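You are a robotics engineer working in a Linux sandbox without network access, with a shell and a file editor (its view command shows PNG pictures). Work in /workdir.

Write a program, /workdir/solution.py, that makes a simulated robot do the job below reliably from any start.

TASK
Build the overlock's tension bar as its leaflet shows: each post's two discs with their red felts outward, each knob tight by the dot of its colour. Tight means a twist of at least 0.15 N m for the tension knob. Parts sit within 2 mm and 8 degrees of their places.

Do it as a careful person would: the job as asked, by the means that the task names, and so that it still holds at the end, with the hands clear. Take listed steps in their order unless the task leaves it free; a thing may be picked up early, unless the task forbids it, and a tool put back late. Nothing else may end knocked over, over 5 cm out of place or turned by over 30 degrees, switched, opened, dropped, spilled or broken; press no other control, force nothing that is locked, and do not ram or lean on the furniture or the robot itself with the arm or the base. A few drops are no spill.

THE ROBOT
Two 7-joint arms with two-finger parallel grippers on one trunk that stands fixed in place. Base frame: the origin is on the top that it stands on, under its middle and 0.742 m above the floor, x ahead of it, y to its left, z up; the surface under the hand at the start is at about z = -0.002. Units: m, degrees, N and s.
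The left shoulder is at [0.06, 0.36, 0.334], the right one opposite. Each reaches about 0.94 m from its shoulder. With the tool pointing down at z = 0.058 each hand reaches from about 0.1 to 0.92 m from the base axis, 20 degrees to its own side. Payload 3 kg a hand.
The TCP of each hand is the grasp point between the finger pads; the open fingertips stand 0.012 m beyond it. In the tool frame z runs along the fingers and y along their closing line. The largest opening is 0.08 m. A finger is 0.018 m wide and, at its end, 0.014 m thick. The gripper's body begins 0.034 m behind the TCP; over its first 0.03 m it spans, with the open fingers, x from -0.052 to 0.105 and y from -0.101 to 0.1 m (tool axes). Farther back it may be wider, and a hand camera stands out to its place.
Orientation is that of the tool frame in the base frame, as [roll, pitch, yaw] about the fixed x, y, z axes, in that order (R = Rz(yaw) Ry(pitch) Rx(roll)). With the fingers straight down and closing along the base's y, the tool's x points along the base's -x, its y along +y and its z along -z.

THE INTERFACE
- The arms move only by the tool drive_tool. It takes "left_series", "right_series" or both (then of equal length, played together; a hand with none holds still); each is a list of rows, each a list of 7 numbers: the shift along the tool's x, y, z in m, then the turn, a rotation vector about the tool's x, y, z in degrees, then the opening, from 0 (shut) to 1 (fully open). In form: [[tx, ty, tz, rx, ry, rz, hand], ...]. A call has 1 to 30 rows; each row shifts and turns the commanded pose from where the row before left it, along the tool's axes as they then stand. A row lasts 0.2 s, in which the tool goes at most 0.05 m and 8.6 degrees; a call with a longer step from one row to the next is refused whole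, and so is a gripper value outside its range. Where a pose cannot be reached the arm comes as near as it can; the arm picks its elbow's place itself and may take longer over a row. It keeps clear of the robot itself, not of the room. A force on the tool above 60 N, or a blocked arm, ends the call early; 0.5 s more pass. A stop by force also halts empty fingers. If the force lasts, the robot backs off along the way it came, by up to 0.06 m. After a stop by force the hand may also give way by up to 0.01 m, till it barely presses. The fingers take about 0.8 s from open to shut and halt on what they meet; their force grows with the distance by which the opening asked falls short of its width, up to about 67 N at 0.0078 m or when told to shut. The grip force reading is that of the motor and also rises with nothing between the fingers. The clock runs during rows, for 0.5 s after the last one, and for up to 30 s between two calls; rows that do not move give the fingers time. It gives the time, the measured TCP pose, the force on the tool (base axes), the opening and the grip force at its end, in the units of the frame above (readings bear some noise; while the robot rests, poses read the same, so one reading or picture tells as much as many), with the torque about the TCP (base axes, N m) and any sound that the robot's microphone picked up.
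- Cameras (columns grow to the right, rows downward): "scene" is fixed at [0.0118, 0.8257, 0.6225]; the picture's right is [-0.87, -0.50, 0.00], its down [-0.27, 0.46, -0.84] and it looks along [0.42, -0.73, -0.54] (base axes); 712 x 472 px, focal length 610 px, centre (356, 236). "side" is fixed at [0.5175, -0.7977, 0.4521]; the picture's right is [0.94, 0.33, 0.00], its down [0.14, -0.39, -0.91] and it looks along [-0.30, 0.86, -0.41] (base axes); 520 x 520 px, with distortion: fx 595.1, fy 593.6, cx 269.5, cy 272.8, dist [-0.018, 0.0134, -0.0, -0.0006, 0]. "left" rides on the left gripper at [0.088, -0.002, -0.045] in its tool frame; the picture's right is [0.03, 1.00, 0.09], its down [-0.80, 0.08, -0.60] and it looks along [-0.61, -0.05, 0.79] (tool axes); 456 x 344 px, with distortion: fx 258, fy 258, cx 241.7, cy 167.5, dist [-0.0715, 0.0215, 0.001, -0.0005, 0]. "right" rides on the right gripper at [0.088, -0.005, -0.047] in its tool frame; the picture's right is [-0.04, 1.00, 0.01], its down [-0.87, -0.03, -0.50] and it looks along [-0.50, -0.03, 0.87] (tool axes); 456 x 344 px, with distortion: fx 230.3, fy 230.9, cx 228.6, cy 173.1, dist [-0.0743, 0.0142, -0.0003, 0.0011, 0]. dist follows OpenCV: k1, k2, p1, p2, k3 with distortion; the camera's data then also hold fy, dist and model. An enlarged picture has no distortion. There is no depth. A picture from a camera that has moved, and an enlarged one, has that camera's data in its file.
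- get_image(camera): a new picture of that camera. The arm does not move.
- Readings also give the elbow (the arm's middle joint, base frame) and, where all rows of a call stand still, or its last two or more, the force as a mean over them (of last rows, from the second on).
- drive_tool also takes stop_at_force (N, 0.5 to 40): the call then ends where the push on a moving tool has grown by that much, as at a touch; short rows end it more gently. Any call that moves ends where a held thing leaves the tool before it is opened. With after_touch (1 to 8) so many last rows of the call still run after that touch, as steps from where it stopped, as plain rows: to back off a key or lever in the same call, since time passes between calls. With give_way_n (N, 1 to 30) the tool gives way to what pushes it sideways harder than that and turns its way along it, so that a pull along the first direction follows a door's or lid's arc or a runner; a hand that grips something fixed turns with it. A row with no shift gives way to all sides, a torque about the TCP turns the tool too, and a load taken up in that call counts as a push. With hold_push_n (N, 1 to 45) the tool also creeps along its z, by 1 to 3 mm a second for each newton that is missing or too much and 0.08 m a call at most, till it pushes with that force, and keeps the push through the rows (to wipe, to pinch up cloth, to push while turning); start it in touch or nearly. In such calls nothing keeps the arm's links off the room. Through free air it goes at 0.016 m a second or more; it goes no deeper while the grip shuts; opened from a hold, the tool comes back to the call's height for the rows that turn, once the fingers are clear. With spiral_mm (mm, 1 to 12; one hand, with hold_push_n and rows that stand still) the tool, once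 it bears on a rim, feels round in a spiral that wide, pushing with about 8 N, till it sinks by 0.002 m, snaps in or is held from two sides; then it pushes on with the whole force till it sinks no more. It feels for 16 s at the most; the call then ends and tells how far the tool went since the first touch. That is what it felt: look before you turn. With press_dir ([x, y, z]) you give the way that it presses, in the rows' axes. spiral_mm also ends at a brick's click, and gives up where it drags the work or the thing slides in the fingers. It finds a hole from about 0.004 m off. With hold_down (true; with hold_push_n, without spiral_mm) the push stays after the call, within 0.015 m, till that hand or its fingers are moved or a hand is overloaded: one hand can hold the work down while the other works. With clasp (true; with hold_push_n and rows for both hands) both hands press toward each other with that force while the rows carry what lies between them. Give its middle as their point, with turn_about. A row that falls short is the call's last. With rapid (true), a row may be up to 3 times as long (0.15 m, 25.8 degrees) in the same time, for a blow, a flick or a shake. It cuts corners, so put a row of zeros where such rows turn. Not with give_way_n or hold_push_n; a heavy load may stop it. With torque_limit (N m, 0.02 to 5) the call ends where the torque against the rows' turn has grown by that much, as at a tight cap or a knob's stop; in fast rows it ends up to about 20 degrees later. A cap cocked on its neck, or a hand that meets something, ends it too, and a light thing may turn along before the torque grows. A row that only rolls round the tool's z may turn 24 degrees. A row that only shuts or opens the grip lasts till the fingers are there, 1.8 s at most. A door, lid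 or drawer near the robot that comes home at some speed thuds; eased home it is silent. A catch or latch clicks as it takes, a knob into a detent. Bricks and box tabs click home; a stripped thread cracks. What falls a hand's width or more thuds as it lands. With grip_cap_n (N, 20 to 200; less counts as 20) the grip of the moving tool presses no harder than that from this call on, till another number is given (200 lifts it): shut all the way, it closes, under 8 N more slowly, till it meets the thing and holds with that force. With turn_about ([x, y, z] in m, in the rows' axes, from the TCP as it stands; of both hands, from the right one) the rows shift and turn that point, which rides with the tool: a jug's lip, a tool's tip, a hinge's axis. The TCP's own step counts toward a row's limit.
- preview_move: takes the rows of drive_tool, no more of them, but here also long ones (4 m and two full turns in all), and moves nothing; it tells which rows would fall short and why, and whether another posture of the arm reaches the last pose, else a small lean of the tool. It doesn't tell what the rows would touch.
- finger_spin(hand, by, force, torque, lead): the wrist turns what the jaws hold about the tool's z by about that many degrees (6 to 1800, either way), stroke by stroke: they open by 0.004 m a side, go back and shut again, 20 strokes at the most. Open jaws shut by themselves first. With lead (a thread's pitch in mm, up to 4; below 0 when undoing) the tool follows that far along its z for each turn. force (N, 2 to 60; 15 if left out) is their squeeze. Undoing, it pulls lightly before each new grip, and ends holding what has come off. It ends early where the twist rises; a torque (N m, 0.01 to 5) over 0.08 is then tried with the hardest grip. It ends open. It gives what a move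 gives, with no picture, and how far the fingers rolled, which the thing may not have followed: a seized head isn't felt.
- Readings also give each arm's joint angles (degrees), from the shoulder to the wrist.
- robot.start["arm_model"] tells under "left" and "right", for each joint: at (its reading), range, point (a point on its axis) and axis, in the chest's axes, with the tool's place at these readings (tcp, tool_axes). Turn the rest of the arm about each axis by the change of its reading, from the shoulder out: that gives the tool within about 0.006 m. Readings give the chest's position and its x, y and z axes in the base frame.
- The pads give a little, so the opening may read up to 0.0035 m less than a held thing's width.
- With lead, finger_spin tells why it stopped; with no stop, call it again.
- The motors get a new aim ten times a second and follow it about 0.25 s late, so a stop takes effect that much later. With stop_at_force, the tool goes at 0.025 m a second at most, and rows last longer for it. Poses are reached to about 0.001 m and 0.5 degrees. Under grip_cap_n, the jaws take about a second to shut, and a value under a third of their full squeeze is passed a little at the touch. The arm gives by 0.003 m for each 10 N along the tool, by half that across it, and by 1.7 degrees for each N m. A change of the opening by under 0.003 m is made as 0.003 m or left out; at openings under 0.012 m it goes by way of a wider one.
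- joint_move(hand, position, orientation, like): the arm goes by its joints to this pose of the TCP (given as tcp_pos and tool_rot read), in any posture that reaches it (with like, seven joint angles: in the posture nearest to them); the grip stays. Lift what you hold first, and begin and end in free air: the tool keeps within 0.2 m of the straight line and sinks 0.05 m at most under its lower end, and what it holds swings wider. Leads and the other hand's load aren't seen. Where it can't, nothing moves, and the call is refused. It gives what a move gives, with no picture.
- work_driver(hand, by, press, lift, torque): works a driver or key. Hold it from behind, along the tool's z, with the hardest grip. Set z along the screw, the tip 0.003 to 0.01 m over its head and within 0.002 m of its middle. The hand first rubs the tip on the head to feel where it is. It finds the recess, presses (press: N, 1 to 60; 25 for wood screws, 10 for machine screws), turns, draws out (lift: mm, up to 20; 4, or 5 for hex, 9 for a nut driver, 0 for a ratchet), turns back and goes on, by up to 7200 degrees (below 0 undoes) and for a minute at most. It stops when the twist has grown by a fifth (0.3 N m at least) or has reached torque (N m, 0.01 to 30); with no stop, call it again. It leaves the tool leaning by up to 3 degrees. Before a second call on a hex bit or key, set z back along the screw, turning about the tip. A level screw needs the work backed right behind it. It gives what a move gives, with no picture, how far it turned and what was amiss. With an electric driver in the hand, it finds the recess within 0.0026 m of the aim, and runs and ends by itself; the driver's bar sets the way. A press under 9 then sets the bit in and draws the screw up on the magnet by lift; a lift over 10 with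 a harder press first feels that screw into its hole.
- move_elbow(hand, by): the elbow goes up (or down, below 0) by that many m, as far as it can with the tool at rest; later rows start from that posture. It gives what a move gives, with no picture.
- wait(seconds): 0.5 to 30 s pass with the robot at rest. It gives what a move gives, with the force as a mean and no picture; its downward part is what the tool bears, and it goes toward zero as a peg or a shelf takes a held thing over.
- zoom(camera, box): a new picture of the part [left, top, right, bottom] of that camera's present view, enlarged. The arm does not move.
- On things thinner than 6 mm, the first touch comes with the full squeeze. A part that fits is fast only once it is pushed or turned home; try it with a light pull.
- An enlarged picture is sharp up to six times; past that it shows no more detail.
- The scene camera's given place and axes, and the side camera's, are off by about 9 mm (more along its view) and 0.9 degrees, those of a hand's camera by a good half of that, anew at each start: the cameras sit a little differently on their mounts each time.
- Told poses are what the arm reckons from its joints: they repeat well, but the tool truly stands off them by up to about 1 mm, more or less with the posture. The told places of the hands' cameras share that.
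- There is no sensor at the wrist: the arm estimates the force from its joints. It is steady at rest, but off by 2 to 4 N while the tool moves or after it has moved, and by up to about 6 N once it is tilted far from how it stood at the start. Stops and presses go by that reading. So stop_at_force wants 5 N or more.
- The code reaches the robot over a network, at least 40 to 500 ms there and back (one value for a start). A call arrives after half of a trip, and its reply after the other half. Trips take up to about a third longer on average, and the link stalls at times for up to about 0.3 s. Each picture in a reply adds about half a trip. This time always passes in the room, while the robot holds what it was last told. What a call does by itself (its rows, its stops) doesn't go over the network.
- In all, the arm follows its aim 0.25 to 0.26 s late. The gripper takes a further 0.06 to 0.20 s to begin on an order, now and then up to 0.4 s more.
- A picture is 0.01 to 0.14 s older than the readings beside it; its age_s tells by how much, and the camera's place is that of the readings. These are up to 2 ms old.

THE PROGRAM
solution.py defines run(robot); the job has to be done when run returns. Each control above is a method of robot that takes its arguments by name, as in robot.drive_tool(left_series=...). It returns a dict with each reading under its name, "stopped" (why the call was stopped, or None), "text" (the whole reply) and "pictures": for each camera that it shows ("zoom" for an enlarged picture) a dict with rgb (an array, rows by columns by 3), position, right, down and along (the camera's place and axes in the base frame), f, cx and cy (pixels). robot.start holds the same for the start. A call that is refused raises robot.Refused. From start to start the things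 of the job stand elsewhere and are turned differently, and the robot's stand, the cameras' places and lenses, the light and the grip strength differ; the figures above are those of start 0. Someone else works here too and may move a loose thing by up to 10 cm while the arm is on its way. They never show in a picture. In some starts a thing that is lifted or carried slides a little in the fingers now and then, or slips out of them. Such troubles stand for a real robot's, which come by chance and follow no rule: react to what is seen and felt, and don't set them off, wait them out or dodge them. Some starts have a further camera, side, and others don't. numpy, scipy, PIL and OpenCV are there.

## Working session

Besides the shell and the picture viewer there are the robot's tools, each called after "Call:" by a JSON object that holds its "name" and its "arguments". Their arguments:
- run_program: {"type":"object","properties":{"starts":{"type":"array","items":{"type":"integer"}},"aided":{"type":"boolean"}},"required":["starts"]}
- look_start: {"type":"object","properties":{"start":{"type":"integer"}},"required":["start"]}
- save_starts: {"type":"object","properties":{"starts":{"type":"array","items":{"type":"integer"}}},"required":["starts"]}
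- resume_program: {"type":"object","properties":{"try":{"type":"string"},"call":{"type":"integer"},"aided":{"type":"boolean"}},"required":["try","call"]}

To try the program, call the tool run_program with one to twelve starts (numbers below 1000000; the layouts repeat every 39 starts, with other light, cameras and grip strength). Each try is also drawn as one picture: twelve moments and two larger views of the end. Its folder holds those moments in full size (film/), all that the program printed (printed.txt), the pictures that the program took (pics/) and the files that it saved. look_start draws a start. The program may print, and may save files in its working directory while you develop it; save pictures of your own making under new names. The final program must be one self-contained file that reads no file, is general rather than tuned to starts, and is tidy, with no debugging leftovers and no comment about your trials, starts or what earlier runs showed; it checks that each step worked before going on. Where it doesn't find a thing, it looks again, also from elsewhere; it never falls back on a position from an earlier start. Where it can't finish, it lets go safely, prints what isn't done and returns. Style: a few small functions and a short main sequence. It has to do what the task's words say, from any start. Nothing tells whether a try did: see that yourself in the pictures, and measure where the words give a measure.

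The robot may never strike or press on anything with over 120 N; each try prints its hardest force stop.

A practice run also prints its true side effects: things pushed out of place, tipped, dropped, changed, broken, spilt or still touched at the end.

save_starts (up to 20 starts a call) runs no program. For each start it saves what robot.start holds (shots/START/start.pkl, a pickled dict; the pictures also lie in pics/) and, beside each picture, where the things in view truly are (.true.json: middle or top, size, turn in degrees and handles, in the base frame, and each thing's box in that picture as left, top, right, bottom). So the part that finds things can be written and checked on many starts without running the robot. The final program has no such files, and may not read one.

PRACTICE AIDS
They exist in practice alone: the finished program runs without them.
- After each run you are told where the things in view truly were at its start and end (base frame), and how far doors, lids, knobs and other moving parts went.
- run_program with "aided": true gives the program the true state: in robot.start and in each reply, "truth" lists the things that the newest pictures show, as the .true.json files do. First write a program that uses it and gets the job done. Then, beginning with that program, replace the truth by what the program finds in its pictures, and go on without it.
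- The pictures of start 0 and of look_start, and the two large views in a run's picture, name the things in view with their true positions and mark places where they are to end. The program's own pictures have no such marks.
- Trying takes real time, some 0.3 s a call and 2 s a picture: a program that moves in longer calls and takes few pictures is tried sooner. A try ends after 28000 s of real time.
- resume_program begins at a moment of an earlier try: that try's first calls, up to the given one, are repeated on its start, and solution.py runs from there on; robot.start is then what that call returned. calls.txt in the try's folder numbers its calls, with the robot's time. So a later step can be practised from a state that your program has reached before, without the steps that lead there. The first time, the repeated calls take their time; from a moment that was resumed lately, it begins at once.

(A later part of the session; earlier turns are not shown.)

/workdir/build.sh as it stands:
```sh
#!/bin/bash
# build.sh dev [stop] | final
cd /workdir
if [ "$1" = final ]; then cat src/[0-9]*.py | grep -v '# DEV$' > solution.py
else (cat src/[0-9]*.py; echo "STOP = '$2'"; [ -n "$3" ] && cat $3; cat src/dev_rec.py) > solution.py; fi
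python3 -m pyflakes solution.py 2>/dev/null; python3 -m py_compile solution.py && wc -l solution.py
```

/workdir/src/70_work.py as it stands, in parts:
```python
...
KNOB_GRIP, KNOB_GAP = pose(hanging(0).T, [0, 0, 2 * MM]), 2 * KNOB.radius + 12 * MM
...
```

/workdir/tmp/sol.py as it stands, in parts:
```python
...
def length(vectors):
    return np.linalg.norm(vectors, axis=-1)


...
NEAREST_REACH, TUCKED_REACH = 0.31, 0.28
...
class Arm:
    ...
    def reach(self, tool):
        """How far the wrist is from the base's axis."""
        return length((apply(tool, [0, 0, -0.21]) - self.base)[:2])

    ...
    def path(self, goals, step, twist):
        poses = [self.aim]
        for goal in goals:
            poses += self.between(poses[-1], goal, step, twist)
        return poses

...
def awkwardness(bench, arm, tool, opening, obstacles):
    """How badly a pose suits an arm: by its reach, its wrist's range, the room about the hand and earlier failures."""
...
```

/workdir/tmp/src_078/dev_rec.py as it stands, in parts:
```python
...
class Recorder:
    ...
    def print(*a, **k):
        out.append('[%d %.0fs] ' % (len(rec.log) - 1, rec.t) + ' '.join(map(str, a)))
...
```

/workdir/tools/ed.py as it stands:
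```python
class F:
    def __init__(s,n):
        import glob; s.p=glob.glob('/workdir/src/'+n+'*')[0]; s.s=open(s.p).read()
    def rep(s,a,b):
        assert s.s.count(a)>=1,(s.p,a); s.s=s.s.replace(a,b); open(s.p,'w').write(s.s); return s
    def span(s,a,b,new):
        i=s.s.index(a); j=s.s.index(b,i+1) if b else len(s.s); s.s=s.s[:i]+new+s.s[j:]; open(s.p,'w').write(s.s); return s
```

```bash
cd /workdir && cp tmp/final_v6.py solution.py; for s in 3050 3076; do echo == $s; sed -n '/INDEX 3/,$p' runs/082_start$s/out.txt | cut -c1-330; done; sed -n '/INDEX 3/,$p' runs/081_start3067/out.txt | cut -c1-330; sed -n '/^def cinch(/,$p' src/70_work.py | grep -v 'DEV$'
```

```text
== 3050
[99 126s] INDEX 3 [213.09 110.14  18.1 ] ax [0. 0.] -82.89658914264709
[103 131s]    plan left [10.5 10.4] [0.095 0.09 ] ['0.38/0', '0.62/12']
[103 131s]    plan right [-2.3  5.9] [0.055 0.095] ['0.41/0', '0.21/0']
[108 145s]    tucked left [  93.7   13.8  -53.7  148.1 -153.8  -27.4  -20.9]
[115 158s]   roll 
[116 158s]   roll 
[116 158s]    HELD [('left', array([  68.6,   12.4,  -34.7,  161.9, -137.9,  -10.5,  -45.1]), array([-0.2,  0.1,  0.4]), [-2.2, -0.1, 0.5]), ('right', array([ 13.3,  21.7,  43.9, 149.4, -46.5,  20.9,  -1.4]), array([ 2.5, -0.5, -1.7]), [0.3, -0.2, 1.7])]
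[125 179s]    rest [array([ -9.1, -28.2, -15.9, 132.8,  -7.6,  74.7,   6.9]), array([-141.4,   48. ,  130.4,  130.6,  -34.5,   86.1,   31.4])]
[125 179s] RES WH yaw -83
== 3076
[99 145s] INDEX 3 [269.27 108.52  14.7 ] ax [0. 0.] -62.44823934522935
[103 150s]    plan left [10.5  9. ] [0.079 0.09 ] ['0.42/0', '0.62/12']
[103 150s]    plan right [-0.1  4.9] [0.055 0.158] ['0.46/0', '0.32/24']
[103 150s]    rest [array([ -8.9, -27.8, -16.1, 132.6,  -7.4,  74.6,   6.7]), array([-62. , -31. ,  28.1, 132.4,  14.6,  76. , -13.3])]
[103 150s] RES W- yaw -62
[111 149s] INDEX 3 [236.53  63.09  12.18] ax [0. 0.] 152.8361513254675
[115 154s]    plan left [2.3 3.5] [0.055 0.043] ['0.27/0', '0.50/24']
[115 154s]    plan right [6.5 8.3] [0.079 0.043] ['0.47/0', '0.50/24']
[120 170s]    tucked left [ 113.6   13.2  -51.1  147.9 -156.2  -27.1 -165.7]
[127 184s]   roll stops so far: 1 stopped in row 2 (left hand): the arm was blocked (arm near the other arm); the commanded pose is now the measured one
[128 185s]   roll stops so far: 1
[128 185s]    HELD [('left', array([  98.1,   19.8,  -39.6,  151.6, -134.4,  -17.9, -167.4]), array([-0.6, -0.1,  0.1]), [2.2, -0.4, 0.2]), ('right', array([  -0.4,   34.6,   46.3,  135.8,   -8.5,   33.3, -116.5]), array([1.1, 0.3, 0.3]), [-0.2, -0.6, 1.9])]
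[137 208s]    rest [array([ -8.9, -28.6, -16.2, 133.1,  -7.8,  74.6,   7. ]), array([-78.5, -37.8,  40. , 132. ,  23.6,  79.4, -21.4])]
[137 208s] RES Y-YW yaw 153
def cinch(arm, knob):
    """Turns a knob a little with the hardest grip; returns the twist that leaves the wrist as the fingers open.
    The hand presses down, with a share of what its grip can bear, to steady the loose bar."""
    arm.creep(holding(KNOB_GRIP, knob.place, arm.polar(arm.pose)[3]), (0,))
    arm.set_opening(0)
    arm.roll([0] * 6 + [2] * 6, hold_push_n=max(0.3 * arm.squeeze, 1))
    loaded = arm.twist
    arm.set_opening(KNOB_GAP)
    return loaded - arm.twist


def pose_beside(bench, arm, place, other, pitches):
    """The best pose for a hand at a place while the other hand is at another: its cost, how far it bulges that way, and the pose."""
    toward, obstacles = unit((other - place) * [1, 1, 0]), bench.obstacles(arm, place)
    crossing, options = 6 * unit(arm.base - place) @ toward, []
    for twist, pitch in itertools.product(HEADINGS, pitches):
        tool = pose(hanging(bearing_of(toward) + twist, pitch), place)
        bulge = ((apply(tool, corners_of(hand_boxes(KNOB_GAP))) - place) @ toward).max()
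        tucking = (arm.reach(tool) < NEAREST_REACH) * (50 if pitch else 3)
        options.append((awkwardness(bench, arm, tool, KNOB_GAP, obstacles) + crossing + tucking + 50 * bulge, bulge, tool))
    return min(options, key=lambda option: option[0])


def two_hand_plans(bench, index):
    """The ways, best first, to have one hand about a knob and the other about the farthest post: the first's arm, and each arm's pose."""
    knob, far = bench.on_post(index, bench.bar_shape.stacks[index] - 7 * MM), bench.on_post(3 if index < 2 else 0, POST_TOP - 2 * MM)
    plans = []
    for arm in bench.arms:
        helper = bench.other(arm)
        costs, bulges, tools = zip(pose_beside(bench, arm, knob, far, [0]), pose_beside(bench, helper, far, knob, PITCHES))
        both_tucked = max(arm.reach(tools[0]), helper.reach(tools[1])) < NEAREST_REACH
        if sum(costs) < 16 and sum(bulges) < length(knob - far) - 20 * MM and not both_tucked:
            plans.append((sum(costs), arm, dict(zip((arm, helper), tools))))
    return [plan[1:] for plan in sorted(plans, key=lambda plan: plan[0])]


def bring_hands(bench, tools):
    """Brings both hands from rest to their poses, a tucked arm first or else the inner one; returns whether they got there."""
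    for arm in sorted(tools, key=lambda arm: (arm.reach(tools[arm]) >= NEAREST_REACH, tools[arm][0, 3])):
        tool = tools[arm]
        if arm.reach(tool) < NEAREST_REACH:
            tuck(bench, arm, tool)
        ways = route(bench, arm, shifted(tool, UP * 0.025))
        if not arm.can_reach(*ways, tool) or arm.move(*ways) or arm.move(tool, step=0.01, stop_at_force=15):
            return False
    return True


def rest_hands(bench):
    """Opens both hands and sends them to rest, a tucked arm last or else the inner one."""
    for arm in sorted(bench.arms, key=lambda arm: (arm.tucked, -arm.place[0])):
        arm.set_opening(KNOB_GAP)
        if arm.tucked:
            arm.move(shifted(arm.aim, UP * 0.025), step=0.01)
            straighten(bench, arm)
        arm.move(*route(bench, arm, arm.rest))


def cinch_held(bench, index):
    """Cinches a knob while the other hand holds the bar by its farthest post; returns whether the twist was reached that way."""
    untuck(bench, bench.arm)
    rest_hands(bench)
    for arm, tools in two_hand_plans(bench, index):
        try:
            if bring_hands(bench, tools):
                bench.arm = arm
                bench.other(arm).set_opening(0)
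                knob = follow_knob(bench, index)
                require(knob, "it got away from the fingers")
                for margin in TWIST_MARGINS[1:]:
                    if cinch(arm, knob) > TIGHT + margin:
                        return True
                    arm.roll([-8] * 2)
        finally:
            rest_hands(bench)
    return False


def lift_off(bench, index):
    """Lifts the open hand off a knob; returns by how many degrees the bar has turned since it was last measured."""
    along = bench.bar[:3, 0]
    bench.arm.go(shifted(bench.arm.aim, UP * 0.035), step=0.01)
    refit_bar(bench, index, range(-30, 31, 5))
    return angle_between(along, bench.bar[:3, 0])


def tighten(bench, kind, index):
    """Screws a knob down until the twist is measured with a margin, with the other hand's help where the bar turns along.
    A knob that has come off is put on again first."""
    if bench.bar_shape.stacks[index] < POST_TOP:
        mount(bench, kind, KNOB, index)
    knob = screw_down(bench, index)
    bench.arm.roll([-8] * 8)
    lift_off(bench, index)
    for margin in TWIST_MARGINS:
        twist, turned = cinch(bench.arm, knob), lift_off(bench, index)
        if twist > TIGHT + margin:
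            return
        if turned > 4:
            require(cinch_held(bench, index) or twist > TIGHT, "the bar turns along with it")
            return
    raise Trouble("it is not tight yet")
```

```bash
cd /workdir && python - <<'E'
import sys; sys.path.insert(0,'tools')
from ed import F
F('70').rep("""        tucking = (arm.reach(tool) < NEAREST_REACH) * (50 if pitch else 3)
        options.append((awkwardness(bench, arm, tool, KNOB_GAP, obstacles) + crossing + tucking + 50 * bulge, bulge, tool))
""","""        tucking = (arm.reach(tool) < NEAREST_REACH) * (50 if pitch else 3)
        crowding = np.interp(bulge, [0, 0.11, 0.12], [0, 5.5, 50])
        options.append((awkwardness(bench, arm, tool, KNOB_GAP, obstacles) + crossing + tucking + crowding, bulge, tool))
""")
E
cat > tmp/mix.py <<'E'
_survey = survey
def survey(bench):
    global STOP
    _survey(bench)
    if min(length(bench.bar[:2, 3] - p) for p in [(0.211, 0.026), (0.199, 0.03), (0.269, 0.108), (0.237, 0.063)]) < 0.008:
        STOP = "both"
    print("MODE", STOP)
E
./build.sh dev x tmp/mix.py; rm -rf tmp/src_083; cp -r src tmp/src_083
```

```text
1690 solution.py
```

Call:
{"name": "run_program", "arguments": {"starts": [3050,2033,2036,3059,3067,4090,4056], "aided": true}}

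```text
start 3050: the program ran to its end; ended at 1780 s after 878 calls; force stops 0; side effects: none; picture: runs/083_start3050/film.png
truly, at the start (base frame, m): tension bar middle [0.211, 0.11, 0.027], turned -82.0 degrees; tension disc middle [0.216, 0.483, 0.015], turned 68.0 degrees; tension disc middle [0.304, 0.465, 0.015], turned -105.0 degrees; needle spring middle [0.264, -0.286, 0.012], turned -75.0 degrees; tension disc middle [0.293, 0.414, 0.015], turned 83.0 degrees; tension disc middle [0.205, 0.432, 0.015], turned 94.0 degrees; needle spring middle [0.361, -0.248, 0.012], turned 161.0 degrees; tension disc middle [0.194, 0.381, 0.015], turned -110.0 degrees; tension disc middle [0.282, 0.363, 0.015], turned 83.0 degrees; looper spring middle [0.263, -0.204, 0.012], turned 105.0 degrees; tension disc middle [0.271, 0.311, 0.015], turned -128.0 degrees; tension disc middle [0.183, 0.33, 0.015], turned 69.0 degrees; looper spring middle [0.258, -0.143, 0.012], turned 63.0 degrees; tension knob middle [0.435, -0.24, 0.014], turned 141.0 degrees; tension knob middle [0.441, -0.097, 0.006], turned -89.0 degrees; tension knob middle [0.424, -0.284, 0.014], turned 87.0 degrees
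truly, at the end (base frame, m): tension bar middle [0.241, 0.101, 0.027], turned -120.0 degrees; tension disc middle [0.228, 0.073, 0.028], turned 8.0 degrees; tension disc middle [0.228, 0.073, 0.032], turned 179.0 degrees; needle spring middle [0.259, 0.127, 0.042], turned -137.0 degrees; tension disc middle [0.29, 0.181, 0.028], turned 157.0 degrees; tension disc middle [0.289, 0.181, 0.032], turned 65.0 degrees; needle spring middle [0.289, 0.181, 0.042], turned -92.0 degrees; tension disc middle [0.259, 0.127, 0.028], turned -152.0 degrees; tension disc middle [0.259, 0.127, 0.032], turned 114.0 degrees; looper spring middle [0.228, 0.073, 0.042], turned 30.0 degrees; tension disc middle [0.198, 0.019, 0.028], turned -97.0 degrees; tension disc middle [0.198, 0.019, 0.032], turned 53.0 degrees; looper spring middle [0.198, 0.019, 0.042], turned -26.0 degrees; tension knob middle [0.289, 0.181, 0.06], turned 8.0 degrees; tension knob middle [0.259, 0.127, 0.06], turned 138.0 degrees; tension knob middle [0.228, 0.073, 0.06], turned -59.0 degrees
real 3001 s [878 1780s] DONE

start 2033: the program ran to its end; ended at 1867 s after 922 calls; force stops 0; side effects: none; picture: runs/083_start2033/film.png
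truly, at the start (base frame, m): tension bar middle [0.332, 0.037, 0.021], turned -103.0 degrees; tension disc middle [0.252, 0.414, 0.009], turned -72.0 degrees; tension disc middle [0.334, 0.453, 0.009], turned -64.0 degrees; needle spring middle [0.518, -0.069, -0.002], turned -149.0 degrees; tension disc middle [0.356, 0.406, 0.009], turned -81.0 degrees; tension disc middle [0.275, 0.367, 0.009], turned -71.0 degrees; needle spring middle [0.474, -0.283, 0.006], turned 101.0 degrees; tension disc middle [0.297, 0.32, 0.009], turned -73.0 degrees; tension disc middle [0.378, 0.358, 0.009], turned 110.0 degrees; looper spring middle [0.343, -0.3, 0.006], turned 76.0 degrees; tension disc middle [0.401, 0.312, 0.009], turned -70.0 degrees; tension disc middle [0.319, 0.273, 0.009], turned 133.0 degrees; looper spring middle [0.433, -0.146, 0.006], turned -114.0 degrees; tension knob middle [0.515, -0.201, 0.008], turned 3.0 degrees; tension knob middle [0.404, -0.197, 0.008], turned 178.0 degrees; tension knob middle [0.444, -0.228, 0.008], turned 63.0 degrees
truly, at the end (base frame, m): tension bar middle [0.38, 0.007, 0.021], turned -150.0 degrees; tension disc middle [0.462, 0.051, 0.022], turned 54.0 degrees; tension disc middle [0.355, -0.011, 0.026], turned 53.0 degrees; needle spring middle [0.408, 0.02, 0.036], turned -38.0 degrees; tension disc middle [0.301, -0.042, 0.022], turned 159.0 degrees; tension disc middle [0.462, 0.051, 0.026], turned -71.0 degrees; needle spring middle [0.462, 0.051, 0.036], turned 143.0 degrees; tension disc middle [0.408, 0.02, 0.022], turned -82.0 degrees; tension disc middle [0.301, -0.042, 0.026], turned -82.0 degrees; looper spring middle [0.301, -0.042, 0.036], turned -12.0 degrees; tension disc middle [0.355, -0.011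, 0.022], turned -70.0 degrees; tension disc middle [0.408, 0.02, 0.026], turned 141.0 degrees; looper spring middle [0.355, -0.011, 0.036], turned -80.0 degrees; tension knob middle [0.462, 0.051, 0.054], turned -43.0 degrees; tension knob middle [0.408, 0.02, 0.054], turned -57.0 degrees; tension knob middle [0.355, -0.011, 0.054], turned 171.0 degrees
real 3144 s [922 1867s] DONE

start 2036: the program ran to its end; ended at 1698 s after 872 calls; force stops 0; side effects: none; picture: runs/083_start2036/film.png
truly, at the start (base frame, m): tension bar middle [0.211, 0.11, 0.027], turned -82.0 degrees; tension disc middle [0.216, 0.483, 0.015], turned 68.0 degrees; tension disc middle [0.303, 0.465, 0.015], turned -105.0 degrees; needle spring middle [0.264, -0.286, 0.012], turned -75.0 degrees; tension disc middle [0.293, 0.414, 0.015], turned 83.0 degrees; tension disc middle [0.205, 0.432, 0.015], turned 94.0 degrees; needle spring middle [0.361, -0.248, 0.012], turned 161.0 degrees; tension disc middle [0.194, 0.381, 0.015], turned -110.0 degrees; tension disc middle [0.282, 0.363, 0.015], turned 83.0 degrees; looper spring middle [0.263, -0.204, 0.012], turned 105.0 degrees; tension disc middle [0.271, 0.311, 0.015], turned -128.0 degrees; tension disc middle [0.183, 0.33, 0.015], turned 69.0 degrees; looper spring middle [0.258, -0.143, 0.012], turned 63.0 degrees; tension knob middle [0.435, -0.24, 0.014], turned 141.0 degrees; tension knob middle [0.441, -0.097, 0.006], turned -89.0 degrees; tension knob middle [0.424, -0.284, 0.014], turned 87.0 degrees
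truly, at the end (base frame, m): tension bar middle [0.211, 0.104, 0.027], turned -83.0 degrees; tension disc middle [0.202, 0.197, 0.028], turned 44.0 degrees; tension disc middle [0.225, 0.012, 0.032], turned -156.0 degrees; needle spring middle [0.202, 0.196, 0.042], turned -91.0 degrees; tension disc middle [0.218, 0.073, 0.028], turned 61.0 degrees; tension disc middle [0.202, 0.196, 0.032], turned 101.0 degrees; needle spring middle [0.21, 0.135, 0.042], turned -69.0 degrees; tension disc middle [0.21, 0.135, 0.028], turned -107.0 degrees; tension disc middle [0.21, 0.135, 0.032], turned 151.0 degrees; looper spring middle [0.225, 0.012, 0.042], turned 72.0 degrees; tension disc middle [0.218, 0.074, 0.032], turned 89.0 degrees; looper spring middle [0.218, 0.074, 0.042], turned 10.0 degrees; tension knob middle [0.202, 0.196, 0.06], turned 41.0 degrees; tension knob middle [0.21, 0.135, 0.06], turned 151.0 degrees; tension knob middle [0.217, 0.073, 0.06], turned -21.0 degrees; tension knob middle [0.225, 0.012, 0.06], turned 92.0 degrees
real 3044 s [872 1698s] DONE

start 3059: the program ran to its end; ended at 1652 s after 838 calls; force stops 7, the hardest at 63 N; side effects: none; picture: runs/083_start3059/film.png
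truly, at the start (base frame, m): tension bar middle [0.202, 0.03, 0.022], turned 74.0 degrees; tension disc middle [0.244, -0.174, 0.011], turned -91.0 degrees; tension disc middle [0.333, -0.183, 0.011], turned -118.0 degrees; needle spring middle [0.327, 0.355, 0.008], turned -10.0 degrees; tension disc middle [0.328, -0.235, 0.011], turned -106.0 degrees; tension disc middle [0.239, -0.227, 0.011], turned -94.0 degrees; needle spring middle [0.311, -0.169, 0.008], turned -55.0 degrees; tension disc middle [0.234, -0.278, 0.011], turned 108.0 degrees; tension disc middle [0.324, -0.287, 0.011], turned -95.0 degrees; looper spring middle [0.336, 0.298, 0.008], turned -51.0 degrees; tension disc middle [0.319, -0.338, 0.011], turned -106.0 degrees; tension disc middle [0.229, -0.33, 0.011], turned 94.0 degrees; looper spring middle [0.285, 0.265, 0.008], turned 97.0 degrees; tension knob middle [0.401, 0.204, 0.009], turned -8.0 degrees; tension knob middle [0.465, 0.336, 0.009], turned 47.0 degrees; tension knob middle [0.27, -0.379, 0.001], turned 3.0 degrees
truly, at the end (base frame, m): tension bar middle [0.198, 0.026, 0.022], turned 71.0 degrees; tension disc middle [0.205, 0.057, 0.024], turned 9.0 degrees; tension disc middle [0.165, -0.061, 0.028], turned 91.0 degrees; needle spring middle [0.186, -0.002, 0.038], turned 167.0 degrees; tension disc middle [0.166, -0.061, 0.024], turned 160.0 degrees; tension disc middle [0.185, -0.003, 0.028], turned -174.0 degrees; needle spring middle [0.166, -0.06, 0.038], turned -148.0 degrees; tension disc middle [0.225, 0.115, 0.024], turned 47.0 degrees; tension disc middle [0.225, 0.115, 0.028], turned -141.0 degrees; looper spring middle [0.225, 0.115, 0.038], turned 5.0 degrees; tension disc middle [0.186, -0.002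, 0.024], turned 177.0 degrees; tension disc middle [0.205, 0.056, 0.028], turned 47.0 degrees; looper spring middle [0.206, 0.056, 0.038], turned 139.0 degrees; tension knob middle [0.165, -0.061, 0.055], turned -42.0 degrees; tension knob middle [0.185, -0.002, 0.055], turned -57.0 degrees; tension knob middle [0.205, 0.057, 0.055], turned 62.0 degrees
real 2891 s [838 1652s] DONE

start 3067: the program ran to its end; ended at 1752 s after 884 calls; force stops 0; side effects: none; picture: runs/083_start3067/film.png
truly, at the start (base frame, m): tension bar middle [0.238, 0.066, 0.021], turned 153.0 degrees; tension disc middle [0.206, 0.418, 0.009], turned -86.0 degrees; tension disc middle [0.296, 0.415, 0.009], turned 91.0 degrees; needle spring middle [0.288, -0.364, 0.006], turned -116.0 degrees; tension disc middle [0.294, 0.363, 0.009], turned 85.0 degrees; tension disc middle [0.204, 0.365, 0.009], turned 95.0 degrees; needle spring middle [0.444, -0.176, 0.006], turned 106.0 degrees; tension disc middle [0.203, 0.313, 0.009], turned -82.0 degrees; tension disc middle [0.293, 0.311, 0.009], turned 97.0 degrees; looper spring middle [0.279, -0.228, 0.006], turned 164.0 degrees; tension disc middle [0.291, 0.259, 0.009], turned -77.0 degrees; tension disc middle [0.201, 0.262, 0.009], turned -93.0 degrees; looper spring middle [0.334, -0.331, 0.006], turned -5.0 degrees; tension knob middle [0.443, -0.249, 0.008], turned 29.0 degrees; tension knob middle [0.384, -0.176, 0.008], turned -153.0 degrees; tension knob middle [0.354, -0.239, 0.008], turned 119.0 degrees
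truly, at the end (base frame, m): tension bar middle [0.236, 0.063, 0.021], turned 152.0 degrees; tension disc middle [0.152, 0.103, 0.026], turned -27.0 degrees; needle spring middle [0.317, 0.017, 0.036], turned -113.0 degrees; tension disc middle [0.152, 0.103, 0.022], turned 27.0 degrees; needle spring middle [0.262, 0.046, 0.036], turned 169.0 degrees; tension disc middle [0.317, 0.017, 0.026], turned 39.0 degrees; looper spring middle [0.152, 0.103, 0.036], turned -3.0 degrees; tension disc middle [0.317, 0.017, 0.022], turned -139.0 degrees; looper spring middle [0.207, 0.074, 0.036], turned -18.0 degrees; tension knob middle [0.316, 0.017, 0.053], turned 157.0 degrees; tension knob middle [0.262, 0.046, 0.053], turned -71.0 degrees; tension knob middle [0.207, 0.075, 0.053], turned -146.0 degrees; tension knob middle [0.152, 0.104, 0.053], turned -90.0 degrees
real 2927 s [884 1752s] DONE

start 4090: the program ran to its end; ended at 2352 s after 1225 calls; force stops 0; side effects: none; picture: runs/083_start4090/film.png
truly, at the start (base frame, m): tension bar middle [0.266, 0.107, 0.022], turned -62.0 degrees; tension disc middle [0.168, 0.479, 0.011], turned 96.0 degrees; tension disc middle [0.256, 0.495, 0.011], turned -84.0 degrees; needle spring middle [0.266, -0.062, 0.0], turned 10.0 degrees; tension disc middle [0.266, 0.444, 0.011], turned -70.0 degrees; tension disc middle [0.177, 0.427, 0.011], turned -66.0 degrees; needle spring middle [0.418, -0.182, 0.008], turned -120.0 degrees; tension disc middle [0.187, 0.376, 0.011], turned 103.0 degrees; tension disc middle [0.275, 0.393, 0.011], turned 87.0 degrees; looper spring middle [0.305, -0.265, 0.0], turned 167.0 degrees; tension disc middle [0.285, 0.342, 0.011], turned 93.0 degrees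; tension disc middle [0.197, 0.325, 0.011], turned -73.0 degrees; looper spring middle [0.504, -0.232, 0.0], turned 14.0 degrees; tension knob middle [0.36, -0.162, 0.009], turned -108.0 degrees; tension knob middle [0.461, -0.14, 0.009], turned 117.0 degrees; tension knob middle [0.453, -0.242, 0.006], turned 158.0 degrees
truly, at the end (base frame, m): tension bar middle [0.265, 0.104, 0.022], turned -62.0 degrees; tension disc middle [0.311, 0.024, 0.024], turned 80.0 degrees; tension disc middle [0.311, 0.023, 0.028], turned -8.0 degrees; needle spring middle [0.253, 0.133, 0.038], turned 140.0 degrees; tension disc middle [0.225, 0.188, 0.024], turned -13.0 degrees; tension disc middle [0.282, 0.079, 0.028], turned -53.0 degrees; needle spring middle [0.225, 0.188, 0.038], turned 10.0 degrees; tension disc middle [0.253, 0.132, 0.024], turned -19.0 degrees; tension disc middle [0.225, 0.188, 0.028], turned -139.0 degrees; looper spring middle [0.282, 0.078, 0.038], turned 136.0 degrees; tension disc middle [0.283, 0.078, 0.024], turned -31.0 degrees; tension disc middle [0.253, 0.133, 0.028], turned 148.0 degrees; looper spring middle [0.311, 0.023, 0.038], turned 136.0 degrees; tension knob middle [0.225, 0.188, 0.055], turned 98.0 degrees; tension knob middle [0.253, 0.133, 0.055], turned -153.0 degrees; tension knob middle [0.282, 0.078, 0.055], turned -132.0 degrees
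real 3480 s [1225 2352s] DONE

start 4056: the program ran to its end; ended at 1645 s after 835 calls; force stops 0; side effects: none; picture: runs/083_start4056/film.png
truly, at the start (base frame, m): tension bar middle [0.214, 0.026, 0.028], turned 81.0 degrees; tension disc middle [0.351, -0.134, 0.017], turned -83.0 degrees; tension disc middle [0.439, -0.117, 0.017], turned 107.0 degrees; needle spring middle [0.391, 0.36, 0.014], turned -153.0 degrees; tension disc middle [0.449, -0.168, 0.017], turned -70.0 degrees; tension disc middle [0.361, -0.185, 0.017], turned 99.0 degrees; needle spring middle [0.234, 0.327, 0.014], turned 43.0 degrees; tension disc middle [0.371, -0.237, 0.017], turned -80.0 degrees; tension disc middle [0.46, -0.219, 0.017], turned -91.0 degrees; looper spring middle [0.227, 0.255, 0.014], turned -56.0 degrees; tension disc middle [0.469, -0.27, 0.017], turned 97.0 degrees; tension disc middle [0.381, -0.287, 0.017], turned -86.0 degrees; looper spring middle [0.455, -0.312, 0.006], turned 19.0 degrees; tension knob middle [0.34, 0.347, 0.015], turned -105.0 degrees; tension knob middle [0.356, 0.299, 0.015], turned 167.0 degrees; tension knob middle [0.282, 0.378, 0.015], turned 3.0 degrees
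truly, at the end (base frame, m): tension bar middle [0.207, 0.029, 0.028], turned 77.0 degrees; tension disc middle [0.184, -0.061, 0.029], turned -170.0 degrees; tension disc middle [0.198, -0.001, 0.033], turned 34.0 degrees; needle spring middle [0.184, -0.061, 0.043], turned 29.0 degrees; tension disc middle [0.226, 0.121, 0.029], turned 51.0 degrees; tension disc middle [0.184, -0.061, 0.033], turned 10.0 degrees; needle spring middle [0.198, 0.0, 0.043], turned 59.0 degrees; tension disc middle [0.198, 0.0, 0.029], turned -168.0 degrees; tension disc middle [0.225, 0.12, 0.033], turned 31.0 degrees; looper spring middle [0.225, 0.12, 0.043], turned -53.0 degrees; tension disc middle [0.212, 0.06, 0.029], turned -141.0 degrees; tension disc middle [0.212, 0.06, 0.033], turned 20.0 degrees; looper spring middle [0.212, 0.06, 0.043], turned 143.0 degrees; tension knob middle [0.184, -0.061, 0.061], turned -4.0 degrees; tension knob middle [0.198, 0.0, 0.061], turned -42.0 degrees; tension knob middle [0.211, 0.06, 0.061], turned 89.0 degrees
real 2794 s [835 1644s] DONE
```

```bash
cd /workdir; grep -n -E "stop:|HELD|ALONE|no way|cinch|plan|tucked" runs/083_start3059/out.txt | head -100; ls runs | tail -30
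```

```text
79:[176 170s]    stop: stopped in row 3 (left hand): the force on the tool changed by as much as was asked; the commanded pose now lies on the row's line, as far along as th [189.9   1.4  57.2] [  9.8  20.9  48.9 153.9 -55.8  19.8 -84.6]
107:[218 228s]    tucked right [  70.4   13.2  -53.   148.3 -154.8  -27.2  -49.8]
169:[315 361s]    tucked right [  55.2   13.5  -52.7  148.  -154.9  -27.3  -49.5]
189:[353 411s]    tucked right [  57.9   12.6  -49.3  147.8 -157.4  -26.9  -41.2]
208:[390 469s]    tucked left [  43.5   12.7  -49.6  147.8 -157.1  -27.1  -41.2]
223:[415 503s]    stop: stopped in row 6 (left hand): the force on the tool changed by as much as was asked; the commanded pose now lies on the row's line, as far along as th [ 311.1 -170.4   25.8] [ 44.7  38.5  18.7 116.3 -24.5  28.8 -23.9]
257:[460 555s]    stop: stopped in row 3 (left hand): the force on the tool changed by as much as was asked; the commanded pose now lies on the row's line, as far along as th [189.8   0.7  71.8] [  26.8   11.3   36.9  157.6  -27.4   14.8 -105.2]
259:[462 556s]    stop: stopped in row 2 (left hand): the force on the tool changed by as much as was asked; the commanded pose now lies on the row's line, as far along as th [190.1   1.   71.2] [  26.9   11.4   36.7  157.6  -27.7   14.7 -105. ]
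329:[557 682s]    stop: stopped in row 3 (left hand): the force on the tool changed by as much as was asked; the commanded pose now lies on the row's line, as far along as th [172.7 -58.5  70.7] [ 17.9  23.6  49.2 146.1 -45.2  25.1 -88.5]
348:[589 869s]    cinch left 64.7 twist 0.62
350:[597 881s]    plan left [10.1  9.4] [0.095 0.043] ['0.43/0', '0.59/24']
351:[597 881s]    plan right [-0.6  1.8] [0.079 0.103] ['0.32/0', '0.39/36']
352:[597 881s]    ALONE
374:[623 910s]    stop: stopped in row 2 (left hand): the force on the tool changed by as much as was asked; the commanded pose now lies on the row's line, as far along as th [187.1   5.   71.1] [  26.8   11.    36.9  158.4  -28.3   14.3 -106.6]
393:[659 1112s]    cinch right 65.2 twist 0.53
396:[669 1126s]    tucked right [  38.7   13.   -51.4  148.1 -155.5  -26.8  -49.4]
411:[696 1158s]    stop: stopped in row 3 (right hand): the force on the tool changed by as much as was asked; the commanded pose now lies on the row's line, as far along as t [205.9  63.   71.8] [ 60.6  15.2   9.  146.8  -6.8  18.4 -87.5]
430:[730 1348s]    cinch right 64.6 twist 0.36
449:[757 1374s]    stop: stopped in row 3 (right hand): the force on the tool changed by as much as was asked; the commanded pose now lies on the row's line, as far along as t [224.5 121.2  70.1] [ 44.8  24.   23.6 134.3 -21.9  25.3 -75.8]
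468:[789 1560s]    cinch right 64.7 twist 0.40
470:[797 1573s]    plan left [ 6.7 -0.4] [0.079 0.079] ['0.29/0', '0.32/0']
471:[797 1573s]    plan right [10.3  9. ] [0.067 0.074] ['0.51/0', '0.54/30']
472:[802 1590s]    tucked left [  99.1   13.   -50.7  147.9 -156.4  -27.    70.5]
473:[809 1602s]    HELD [('left', np.True_), ('right', np.False_)] 0.025
476:[814 1606s]    stop: stopped in row 1 (right hand): the force on the tool passed its limit at 61 N (the readings are from after the stop); the commanded pose is now the me [224.1 120.4  57.8] [  81.7   21.4  -36.1  146.8 -139.9  -20.    52.1]
477:[814 1606s]    cinch left 64.9 twist 0.11
479:[819 1612s]    cinch left 65.6 twist -0.48
481:[822 1616s]    stop: stopped in row 2 (right hand): the force on the tool passed its limit at 60 N (the readings are from after the stop); the commanded pose is now the me [224.4 120.3  57.2] [  89.1   23.1  -45.1  148.9 -129.7  -21.5   72.9]
482:[824 1620s]    cinch left 65.0 twist 0.12
484:[829 1626s]    stop: stopped in row 1 (right hand): the force on the tool passed its limit at 60 N (the readings are from after the stop); the commanded pose is now the me [225.2 120.   56.6] [  92.6   24.4  -49.3  149.9 -124.7  -22.6   83.1]
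485:[829 1626s]    cinch left 65.2 twist -0.39
486:[838 1652s]    ALONE
080_start3043
080_start3045
080_start3047
080_start3050
080_start3053
080_start3066
080_start3067
080_start3069
080_start3075
080_start3076
080_start3080
081_start3042
081_start3045
081_start3050
081_start3056
081_start3059
081_start3061
081_start3065
081_start3066
081_start3067
081_start3076
082_start3050
082_start3076
083_start2033
083_start2036
083_start3050
083_start3059
083_start3067
083_start4056
083_start4090
```

```bash
cd /workdir; cat build.sh; wc -l src/*; diff -r tmp/src_078 src
```

```text
#!/bin/bash
# build.sh dev [stop] | final
cd /workdir
if [ "$1" = final ]; then cat src/[0-9]*.py | grep -v '# DEV$' > solution.py
else (cat src/[0-9]*.py; echo "STOP = '$2'"; [ -n "$3" ] && cat $3; cat src/dev_rec.py) > solution.py; fi
python3 -m pyflakes solution.py 2>/dev/null; python3 -m py_compile solution.py && wc -l solution.py
  154 src/00_geom.py
  178 src/10_arm.py
  125 src/20_edges.py
   91 src/30_shapes.py
  169 src/40_spots.py
  194 src/50_bench.py
  159 src/60_survey.py
  526 src/70_work.py
   43 src/80_main.py
   43 src/dev_rec.py
 1682 total
diff -r tmp/src_078/60_survey.py src/60_survey.py
31c31
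<     for x, y in [(0.3, 0.08), (0.25, 0), (0.33, -0.1), (0.27, 0.2)]:
---
>     for x, y in [(0.3, 0.08), (0.25, 0), (0.33, -0.1), (0.27, 0.2), (0.22, -0.2), (0.19, -0.07), (0.19, 0.07), (0.35, 0.03)]:
diff -r tmp/src_078/70_work.py src/70_work.py
425,428c425,426
<     twist = loaded - arm.twist
<     print("   cinch", arm.side, squeeze, "twist %.2f" % twist)  # DEV
<     arm.roll([-6] * 2)
<     return twist
---
>     print("   cinch", arm.side, squeeze, "twist %.2f" % (loaded - arm.twist))  # DEV
>     return loaded - arm.twist
438,439c436,438
<         cost = awkwardness(bench, arm, tool, KNOB_GAP, obstacles) + 50 * (arm.reach(tool) < NEAREST_REACH)
<         options.append((cost + crossing + 50 * bulge, bulge, tool))
---
>         tucking = (arm.reach(tool) < NEAREST_REACH) * (50 if pitch else 3)
>         crowding = np.interp(bulge, [0, 0.11, 0.12], [0, 5.5, 50])
>         options.append((awkwardness(bench, arm, tool, KNOB_GAP, obstacles) + crossing + tucking + crowding, bulge, tool))
450,451c449,451
<         print("   plan", arm.side, np.round(costs, 1), np.round(bulges, 3), [(round(a.reach(t), 2), round(angle_between(t[:3, 2], -UP))) for a, t in zip((arm, helper), tools)])  # DEV
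<         if sum(costs) < 16 and sum(bulges) < length(knob - far) - 20 * MM:
---
>         print("   plan", arm.side, np.round(costs, 1), np.round(bulges, 3), ["%.2f/%.0f" % (a.reach(t), angle_between(t[:3, 2], -UP)) for a, t in zip((arm, helper), tools)])  # DEV
>         both_tucked = max(arm.reach(tools[0]), helper.reach(tools[1])) < NEAREST_REACH
>         if sum(costs) < 16 and sum(bulges) < length(knob - far) - 20 * MM and not both_tucked:
457,460c457,463
<     """Brings both hands from rest to their poses, the one nearer to the trunk first; returns whether they got there."""
<     for arm in sorted(tools, key=lambda arm: tools[arm][0, 3]):
<         ways = route(bench, arm, tools[arm])
<         if not arm.can_reach(*ways):
---
>     """Brings both hands from rest to their poses, a tucked arm first or else the inner one; returns whether they got there."""
>     for arm in sorted(tools, key=lambda arm: (arm.reach(tools[arm]) >= NEAREST_REACH, tools[arm][0, 3])):
>         tool = tools[arm]
>         if arm.reach(tool) < NEAREST_REACH:
>             tuck(bench, arm, tool)
>         ways = route(bench, arm, shifted(tool, UP * 0.025))
>         if not arm.can_reach(*ways, tool) or arm.move(*ways) or arm.move(tool, step=0.01, stop_at_force=15):
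463d465
<         arm.descend(*ways)
468,469c470,471
<     """Opens both hands and sends them to rest, the one farther from the trunk first."""
<     for arm in sorted(bench.arms, key=lambda arm: -arm.place[0]):
---
>     """Opens both hands and sends them to rest, a tucked arm last or else the inner one."""
>     for arm in sorted(bench.arms, key=lambda arm: (arm.tucked, -arm.place[0])):
470a473,475
>         if arm.tucked:
>             arm.move(shifted(arm.aim, UP * 0.025), step=0.01)
>             straighten(bench, arm)
474,475c479,480
< def hold_bar(bench, index):
<     """Readies one hand for a knob and, where there is room for both, lets the other one hold the bar by its farthest post."""
---
> def cinch_held(bench, index):
>     """Cinches a knob while the other hand holds the bar by its farthest post; returns whether the twist was reached that way."""
476a482
>     rest_hands(bench)
478,483c484,496
<         rest_hands(bench)
<         if bring_hands(bench, tools):
<             bench.arm = arm
<             bench.other(arm).set_opening(0)
<             print("   HELD", [(a.side, a.joints) for a in bench.arms], bench.other(arm).gap)  # DEV
<             return
---
>         try:
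>             if bring_hands(bench, tools):
>                 bench.arm = arm
>                 bench.other(arm).set_opening(0)
>                 print("   HELD", [(a.side, a.tucked) for a in bench.arms], bench.other(arm).gap)  # DEV
>                 knob = follow_knob(bench, index)
>                 require(knob, "it got away from the fingers")
>                 for margin in TWIST_MARGINS[1:]:
>                     if cinch(arm, knob) > TIGHT + margin:
>                         return True
>                     arm.roll([-8] * 2)
>         finally:
>             rest_hands(bench)
485,486c498,506
<     rest_hands(bench)
<     hover_over(bench, index)
---
>     return False
> 
> 
> def lift_off(bench, index):
>     """Lifts the open hand off a knob; returns by how many degrees the bar has turned since it was last measured."""
>     along = bench.bar[:3, 0]
>     bench.arm.go(shifted(bench.arm.aim, UP * 0.035), step=0.01)
>     refit_bar(bench, index, range(-30, 31, 5))
>     return angle_between(along, bench.bar[:3, 0])
490c510,511
<     """Screws a knob down until the twist is measured with a margin; one that has come off is put on again first."""
---
>     """Screws a knob down until the twist is measured with a margin, with the other hand's help where the bar turns along.
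>     A knob that has come off is put on again first."""
494,507c515,526
<     knob, arm = screw_down(bench, index), bench.arm
<     arm.roll([-8] * 8)
<     twist = cinch(arm, knob)
<     twist *= STOP != "both"  # DEV
<     arm.go(shifted(arm.aim, UP * 0.035), step=0.01)
<     if twist > TIGHT + TWIST_MARGINS[0]:
<         return
<     refit_bar(bench, index, range(-30, 1, 5))
<     try:
<         hold_bar(bench, index)
<         knob = follow_knob(bench, index)
<         require(knob and any(cinch(bench.arm, knob) > TIGHT + margin for margin in TWIST_MARGINS[1:]), "it is not tight yet")
<     finally:
<         rest_hands(bench)
---
>     knob = screw_down(bench, index)
>     bench.arm.roll([-8] * 8)
>     lift_off(bench, index)
>     for margin in TWIST_MARGINS:
>         twist, turned = cinch(bench.arm, knob), lift_off(bench, index)
>         if STOP == "both" and index in (0, 3): print("   forced", cinch_held(bench, index)); return  # DEV
>         if twist > TIGHT + margin:
>             return
>         if turned > 4:
>             require(cinch_held(bench, index) or twist > TIGHT, "the bar turns along with it")
>             return
>     raise Trouble("it is not tight yet")
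```

```bash
cd /workdir; sed -n 465,520p runs/083_start3059/out.txt | cut -c1-330; for r in 3067 4090 4056 2033 2036 3050; do echo == $r; grep -n -E "passed its limit|blocked|HELD|ALONE|no way|cinch|plan|forced" runs/083_start$r/out.txt | cut -c1-200; done
```

```text
[780 1546s]    on post blue knob [-1.17 -1.54 41.04] ax [ 0.3 -0.2] 0.93
[785 1550s]    bar [-0.1789  0.3974 -0.0348] [197.5   32.23  13.66] ax [0. 0.] yaw 73.0 0.99
[786 1555s]    creep 0 [-0.85 -0.06 -0.49]
[789 1560s]    cinch right 64.7 twist 0.40
[793 1562s]    bar [-0.2634 -0.4372 -0.0852] [197.26  31.77  13.62] ax [0. 0.] yaw 73.0 0.99
[797 1573s]    plan left [ 6.7 -0.4] [0.079 0.079] ['0.29/0', '0.32/0']
[797 1573s]    plan right [10.3  9. ] [0.067 0.074] ['0.51/0', '0.54/30']
[802 1590s]    tucked left [  99.1   13.   -50.7  147.9 -156.4  -27.    70.5]
[809 1602s]    HELD [('left', np.True_), ('right', np.False_)] 0.025
[810 1602s]    on post blue knob [-0.02 -0.13 41.62] ax [-0.   0.2] 0.95
[811 1603s]    creep 0 [-0.13  0.23 -0.56]
[814 1606s]    stop: stopped in row 1 (right hand): the force on the tool passed its limit at 61 N (the readings are from after the stop); the commanded pose is now the me [224.1 120.4  57.8] [  81.7   21.4  -36.1  146.8 -139.9  -20.    52.1]
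[814 1606s]    cinch left 64.9 twist 0.11
[816 1608s]    creep 0 [-0.23 -0.37  0.44]
[819 1612s]    cinch left 65.6 twist -0.48
[821 1614s]    creep 0 [ 0.17 -0.47  0.04]
[822 1616s]    stop: stopped in row 2 (right hand): the force on the tool passed its limit at 60 N (the readings are from after the stop); the commanded pose is now the me [224.4 120.3  57.2] [  89.1   23.1  -45.1  148.9 -129.7  -21.5   72.9]
[824 1620s]    cinch left 65.0 twist 0.12
[826 1622s]    creep 0 [-0.03  0.23 -0.36]
[829 1626s]    stop: stopped in row 1 (right hand): the force on the tool passed its limit at 60 N (the readings are from after the stop); the commanded pose is now the me [225.2 120.   56.6] [  92.6   24.4  -49.3  149.9 -124.7  -22.6   83.1]
[829 1626s]    cinch left 65.2 twist -0.39
[838 1652s]    ALONE
[838 1652s]    forced False
[838 1652s] DONE
== 3067
357:[635 975s]    cinch right 33.8 twist 0.44
359:[643 987s]    plan left [8.6 6.1] [0.055 0.065] ['0.43/0', '0.46/24']
360:[643 987s]    plan right [3.7 1.5] [0.055 0.095] ['0.46/0', '0.31/30']
361:[650 1005s]    HELD [('left', np.False_), ('right', np.False_)] 0.0167
364:[655 1012s]    cinch right 33.5 twist 0.64
365:[659 1026s]    forced True
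404:[718 1237s]    cinch right 33.7 twist 0.36
445:[783 1453s]    cinch right 33.9 twist 0.33
486:[845 1669s]    cinch right 33.6 twist 0.32
488:[854 1682s]    plan left [5.3 3.5] [0.055 0.043] ['0.27/0', '0.49/24']
489:[854 1682s]    plan right [6.6 8.2] [0.079 0.043] ['0.47/0', '0.50/24']
491:[866 1712s]    HELD [('left', np.True_), ('right', np.False_)] 0.0267
494:[871 1720s]    cinch left 33.7 twist 0.28
496:[876 1728s]    cinch left 33.5 twist 0.64
497:[884 1752s]    forced True
== 4090
451:[995 1593s]    cinch right 54.1 twist 0.47
453:[1003 1606s]    plan left [ 5.2 -0.4] [0.095 0.043] ['0.24/0', '0.41/24']
454:[1003 1606s]    plan right [9.2 9.2] [0.095 0.066] ['0.57/0', '0.52/36']
456:[1015 1633s]    HELD [('left', np.True_), ('right', np.False_)] 0.0168
459:[1020 1640s]    cinch left 53.8 twist 0.33
460:[1028 1661s]    forced True
500:[1088 1885s]    cinch right 54.2 twist 0.38
542:[1153 2110s]    cinch right 53.9 twist 0.34
584:[1217 2340s]    cinch right 53.9 twist 0.37
586:[1225 2352s]    plan left [10.1  9.8] [0.095 0.09 ] ['0.43/0', '0.62/12']
587:[1225 2352s]    plan right [-0.3  2. ] [0.079 0.092] ['0.45/0', '0.34/36']
588:[1225 2352s]    ALONE
589:[1225 2352s]    forced False
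== 4056
334:[560 806s]    cinch left 38.8 twist 0.30
336:[568 818s]    plan left [10.4  9.5] [0.095 0.066] ['0.44/0', '0.62/36']
337:[568 818s]    plan right [-2.   1.3] [0.055 0.103] ['0.32/0', '0.39/36']
338:[575 833s]    HELD [('left', np.False_), ('right', np.False_)] 0.0169
341:[580 841s]    cinch right 39.2 twist 0.59
342:[584 853s]    forced True
378:[643 1076s]    cinch left 38.9 twist 0.45
418:[721 1321s]    cinch right 39.2 twist 0.26
421:[730 1333s]    cinch right 38.9 twist 0.54
459:[802 1575s]    cinch right 38.6 twist 0.31
461:[810 1587s]    plan left [ 6.6 -2.1] [0.079 0.055] ['0.29/0', '0.33/0']
462:[810 1587s]    plan right [10.5  8.7] [0.079 0.066] ['0.51/0', '0.56/36']
464:[822 1614s]    HELD [('left', np.True_), ('right', np.False_)] 0.0268
467:[827 1622s]    cinch left 39.2 twist 0.57
468:[835 1644s]    forced True
== 2033
348:[590 956s]    cinch right 26.9 twist 0.20
350:[598 969s]    plan left [ 0.9 -2.8] [0.055 0.055] ['0.38/0', '0.39/0']
351:[598 969s]    plan right [10.6  7.3] [0.079 0.066] ['0.57/0', '0.59/36']
352:[605 985s]    HELD [('left', np.False_), ('right', np.False_)] 0.0172
355:[610 993s]    cinch left 27.2 twist 0.30
357:[615 1001s]    cinch left 27.0 twist 0.38
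394:[677 1233s]    cinch right 27.1 twist 0.26
397:[686 1247s]    cinch right 26.8 twist 0.14
400:[695 1261s]    cinch right 26.8 twist 0.30
461:[797 1529s]    cinch right 26.7 twist 0.21
464:[806 1543s]    cinch right 26.8 twist 0.31
510:[882 1788s]    cinch left 26.9 twist 0.19
513:[890 1802s]    cinch left 27.4 twist 0.21
516:[898 1816s]    cinch left 26.3 twist 0.14
518:[906 1828s]    plan left [4.1 9.2] [0.067 0.048] ['0.47/0', '0.60/6']
519:[906 1828s]    plan right [-2.4  5.2] [0.055 0.048] ['0.40/0', '0.52/6']
520:[913 1845s]    HELD [('left', np.False_), ('right', np.False_)] 0.0253
523:[918 1854s]    cinch right 27.5 twist 0.38
== 2036
345:[629 960s]    cinch right 20.5 twist 0.16
348:[637 974s]    cinch right 20.6 twist 0.30
351:[645 986s]    cinch right 21.3 twist 0.33
392:[709 1198s]    cinch right 21.0 twist 0.13
395:[718 1210s]    cinch right 21.2 twist 0.43
436:[783 1421s]    cinch right 21.1 twist 0.37
477:[851 1666s]    cinch right 21.0 twist 0.23
480:[859 1678s]    cinch right 21.4 twist 0.24
483:[867 1690s]    cinch right 21.3 twist 0.35
== 3050
347:[627 1011s]    cinch right 34.1 twist 0.35
385:[689 1232s]    cinch right 34.1 twist 0.43
438:[780 1474s]    cinch right 33.8 twist 0.31
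441:[789 1487s]    cinch right 34.8 twist 0.22
443:[798 1500s]    plan left [8.9 9.4] [0.095 0.057] ['0.32/0', '0.61/6']
444:[798 1500s]    plan right [-2.9  3.5] [0.055 0.077] ['0.46/0', '0.36/36']
445:[798 1500s]    ALONE
481:[854 1730s]    cinch right 33.9 twist 0.32
483:[862 1742s]    plan left [8.8 9.4] [0.095 0.057] ['0.37/0', '0.61/6']
484:[862 1742s]    plan right [-2.8  3.4] [0.055 0.043] ['0.40/0', '0.32/24']
485:[869 1758s]    HELD [('left', np.False_), ('right', np.False_)] 0.0256
488:[874 1766s]    cinch right 33.7 twist 0.46
```

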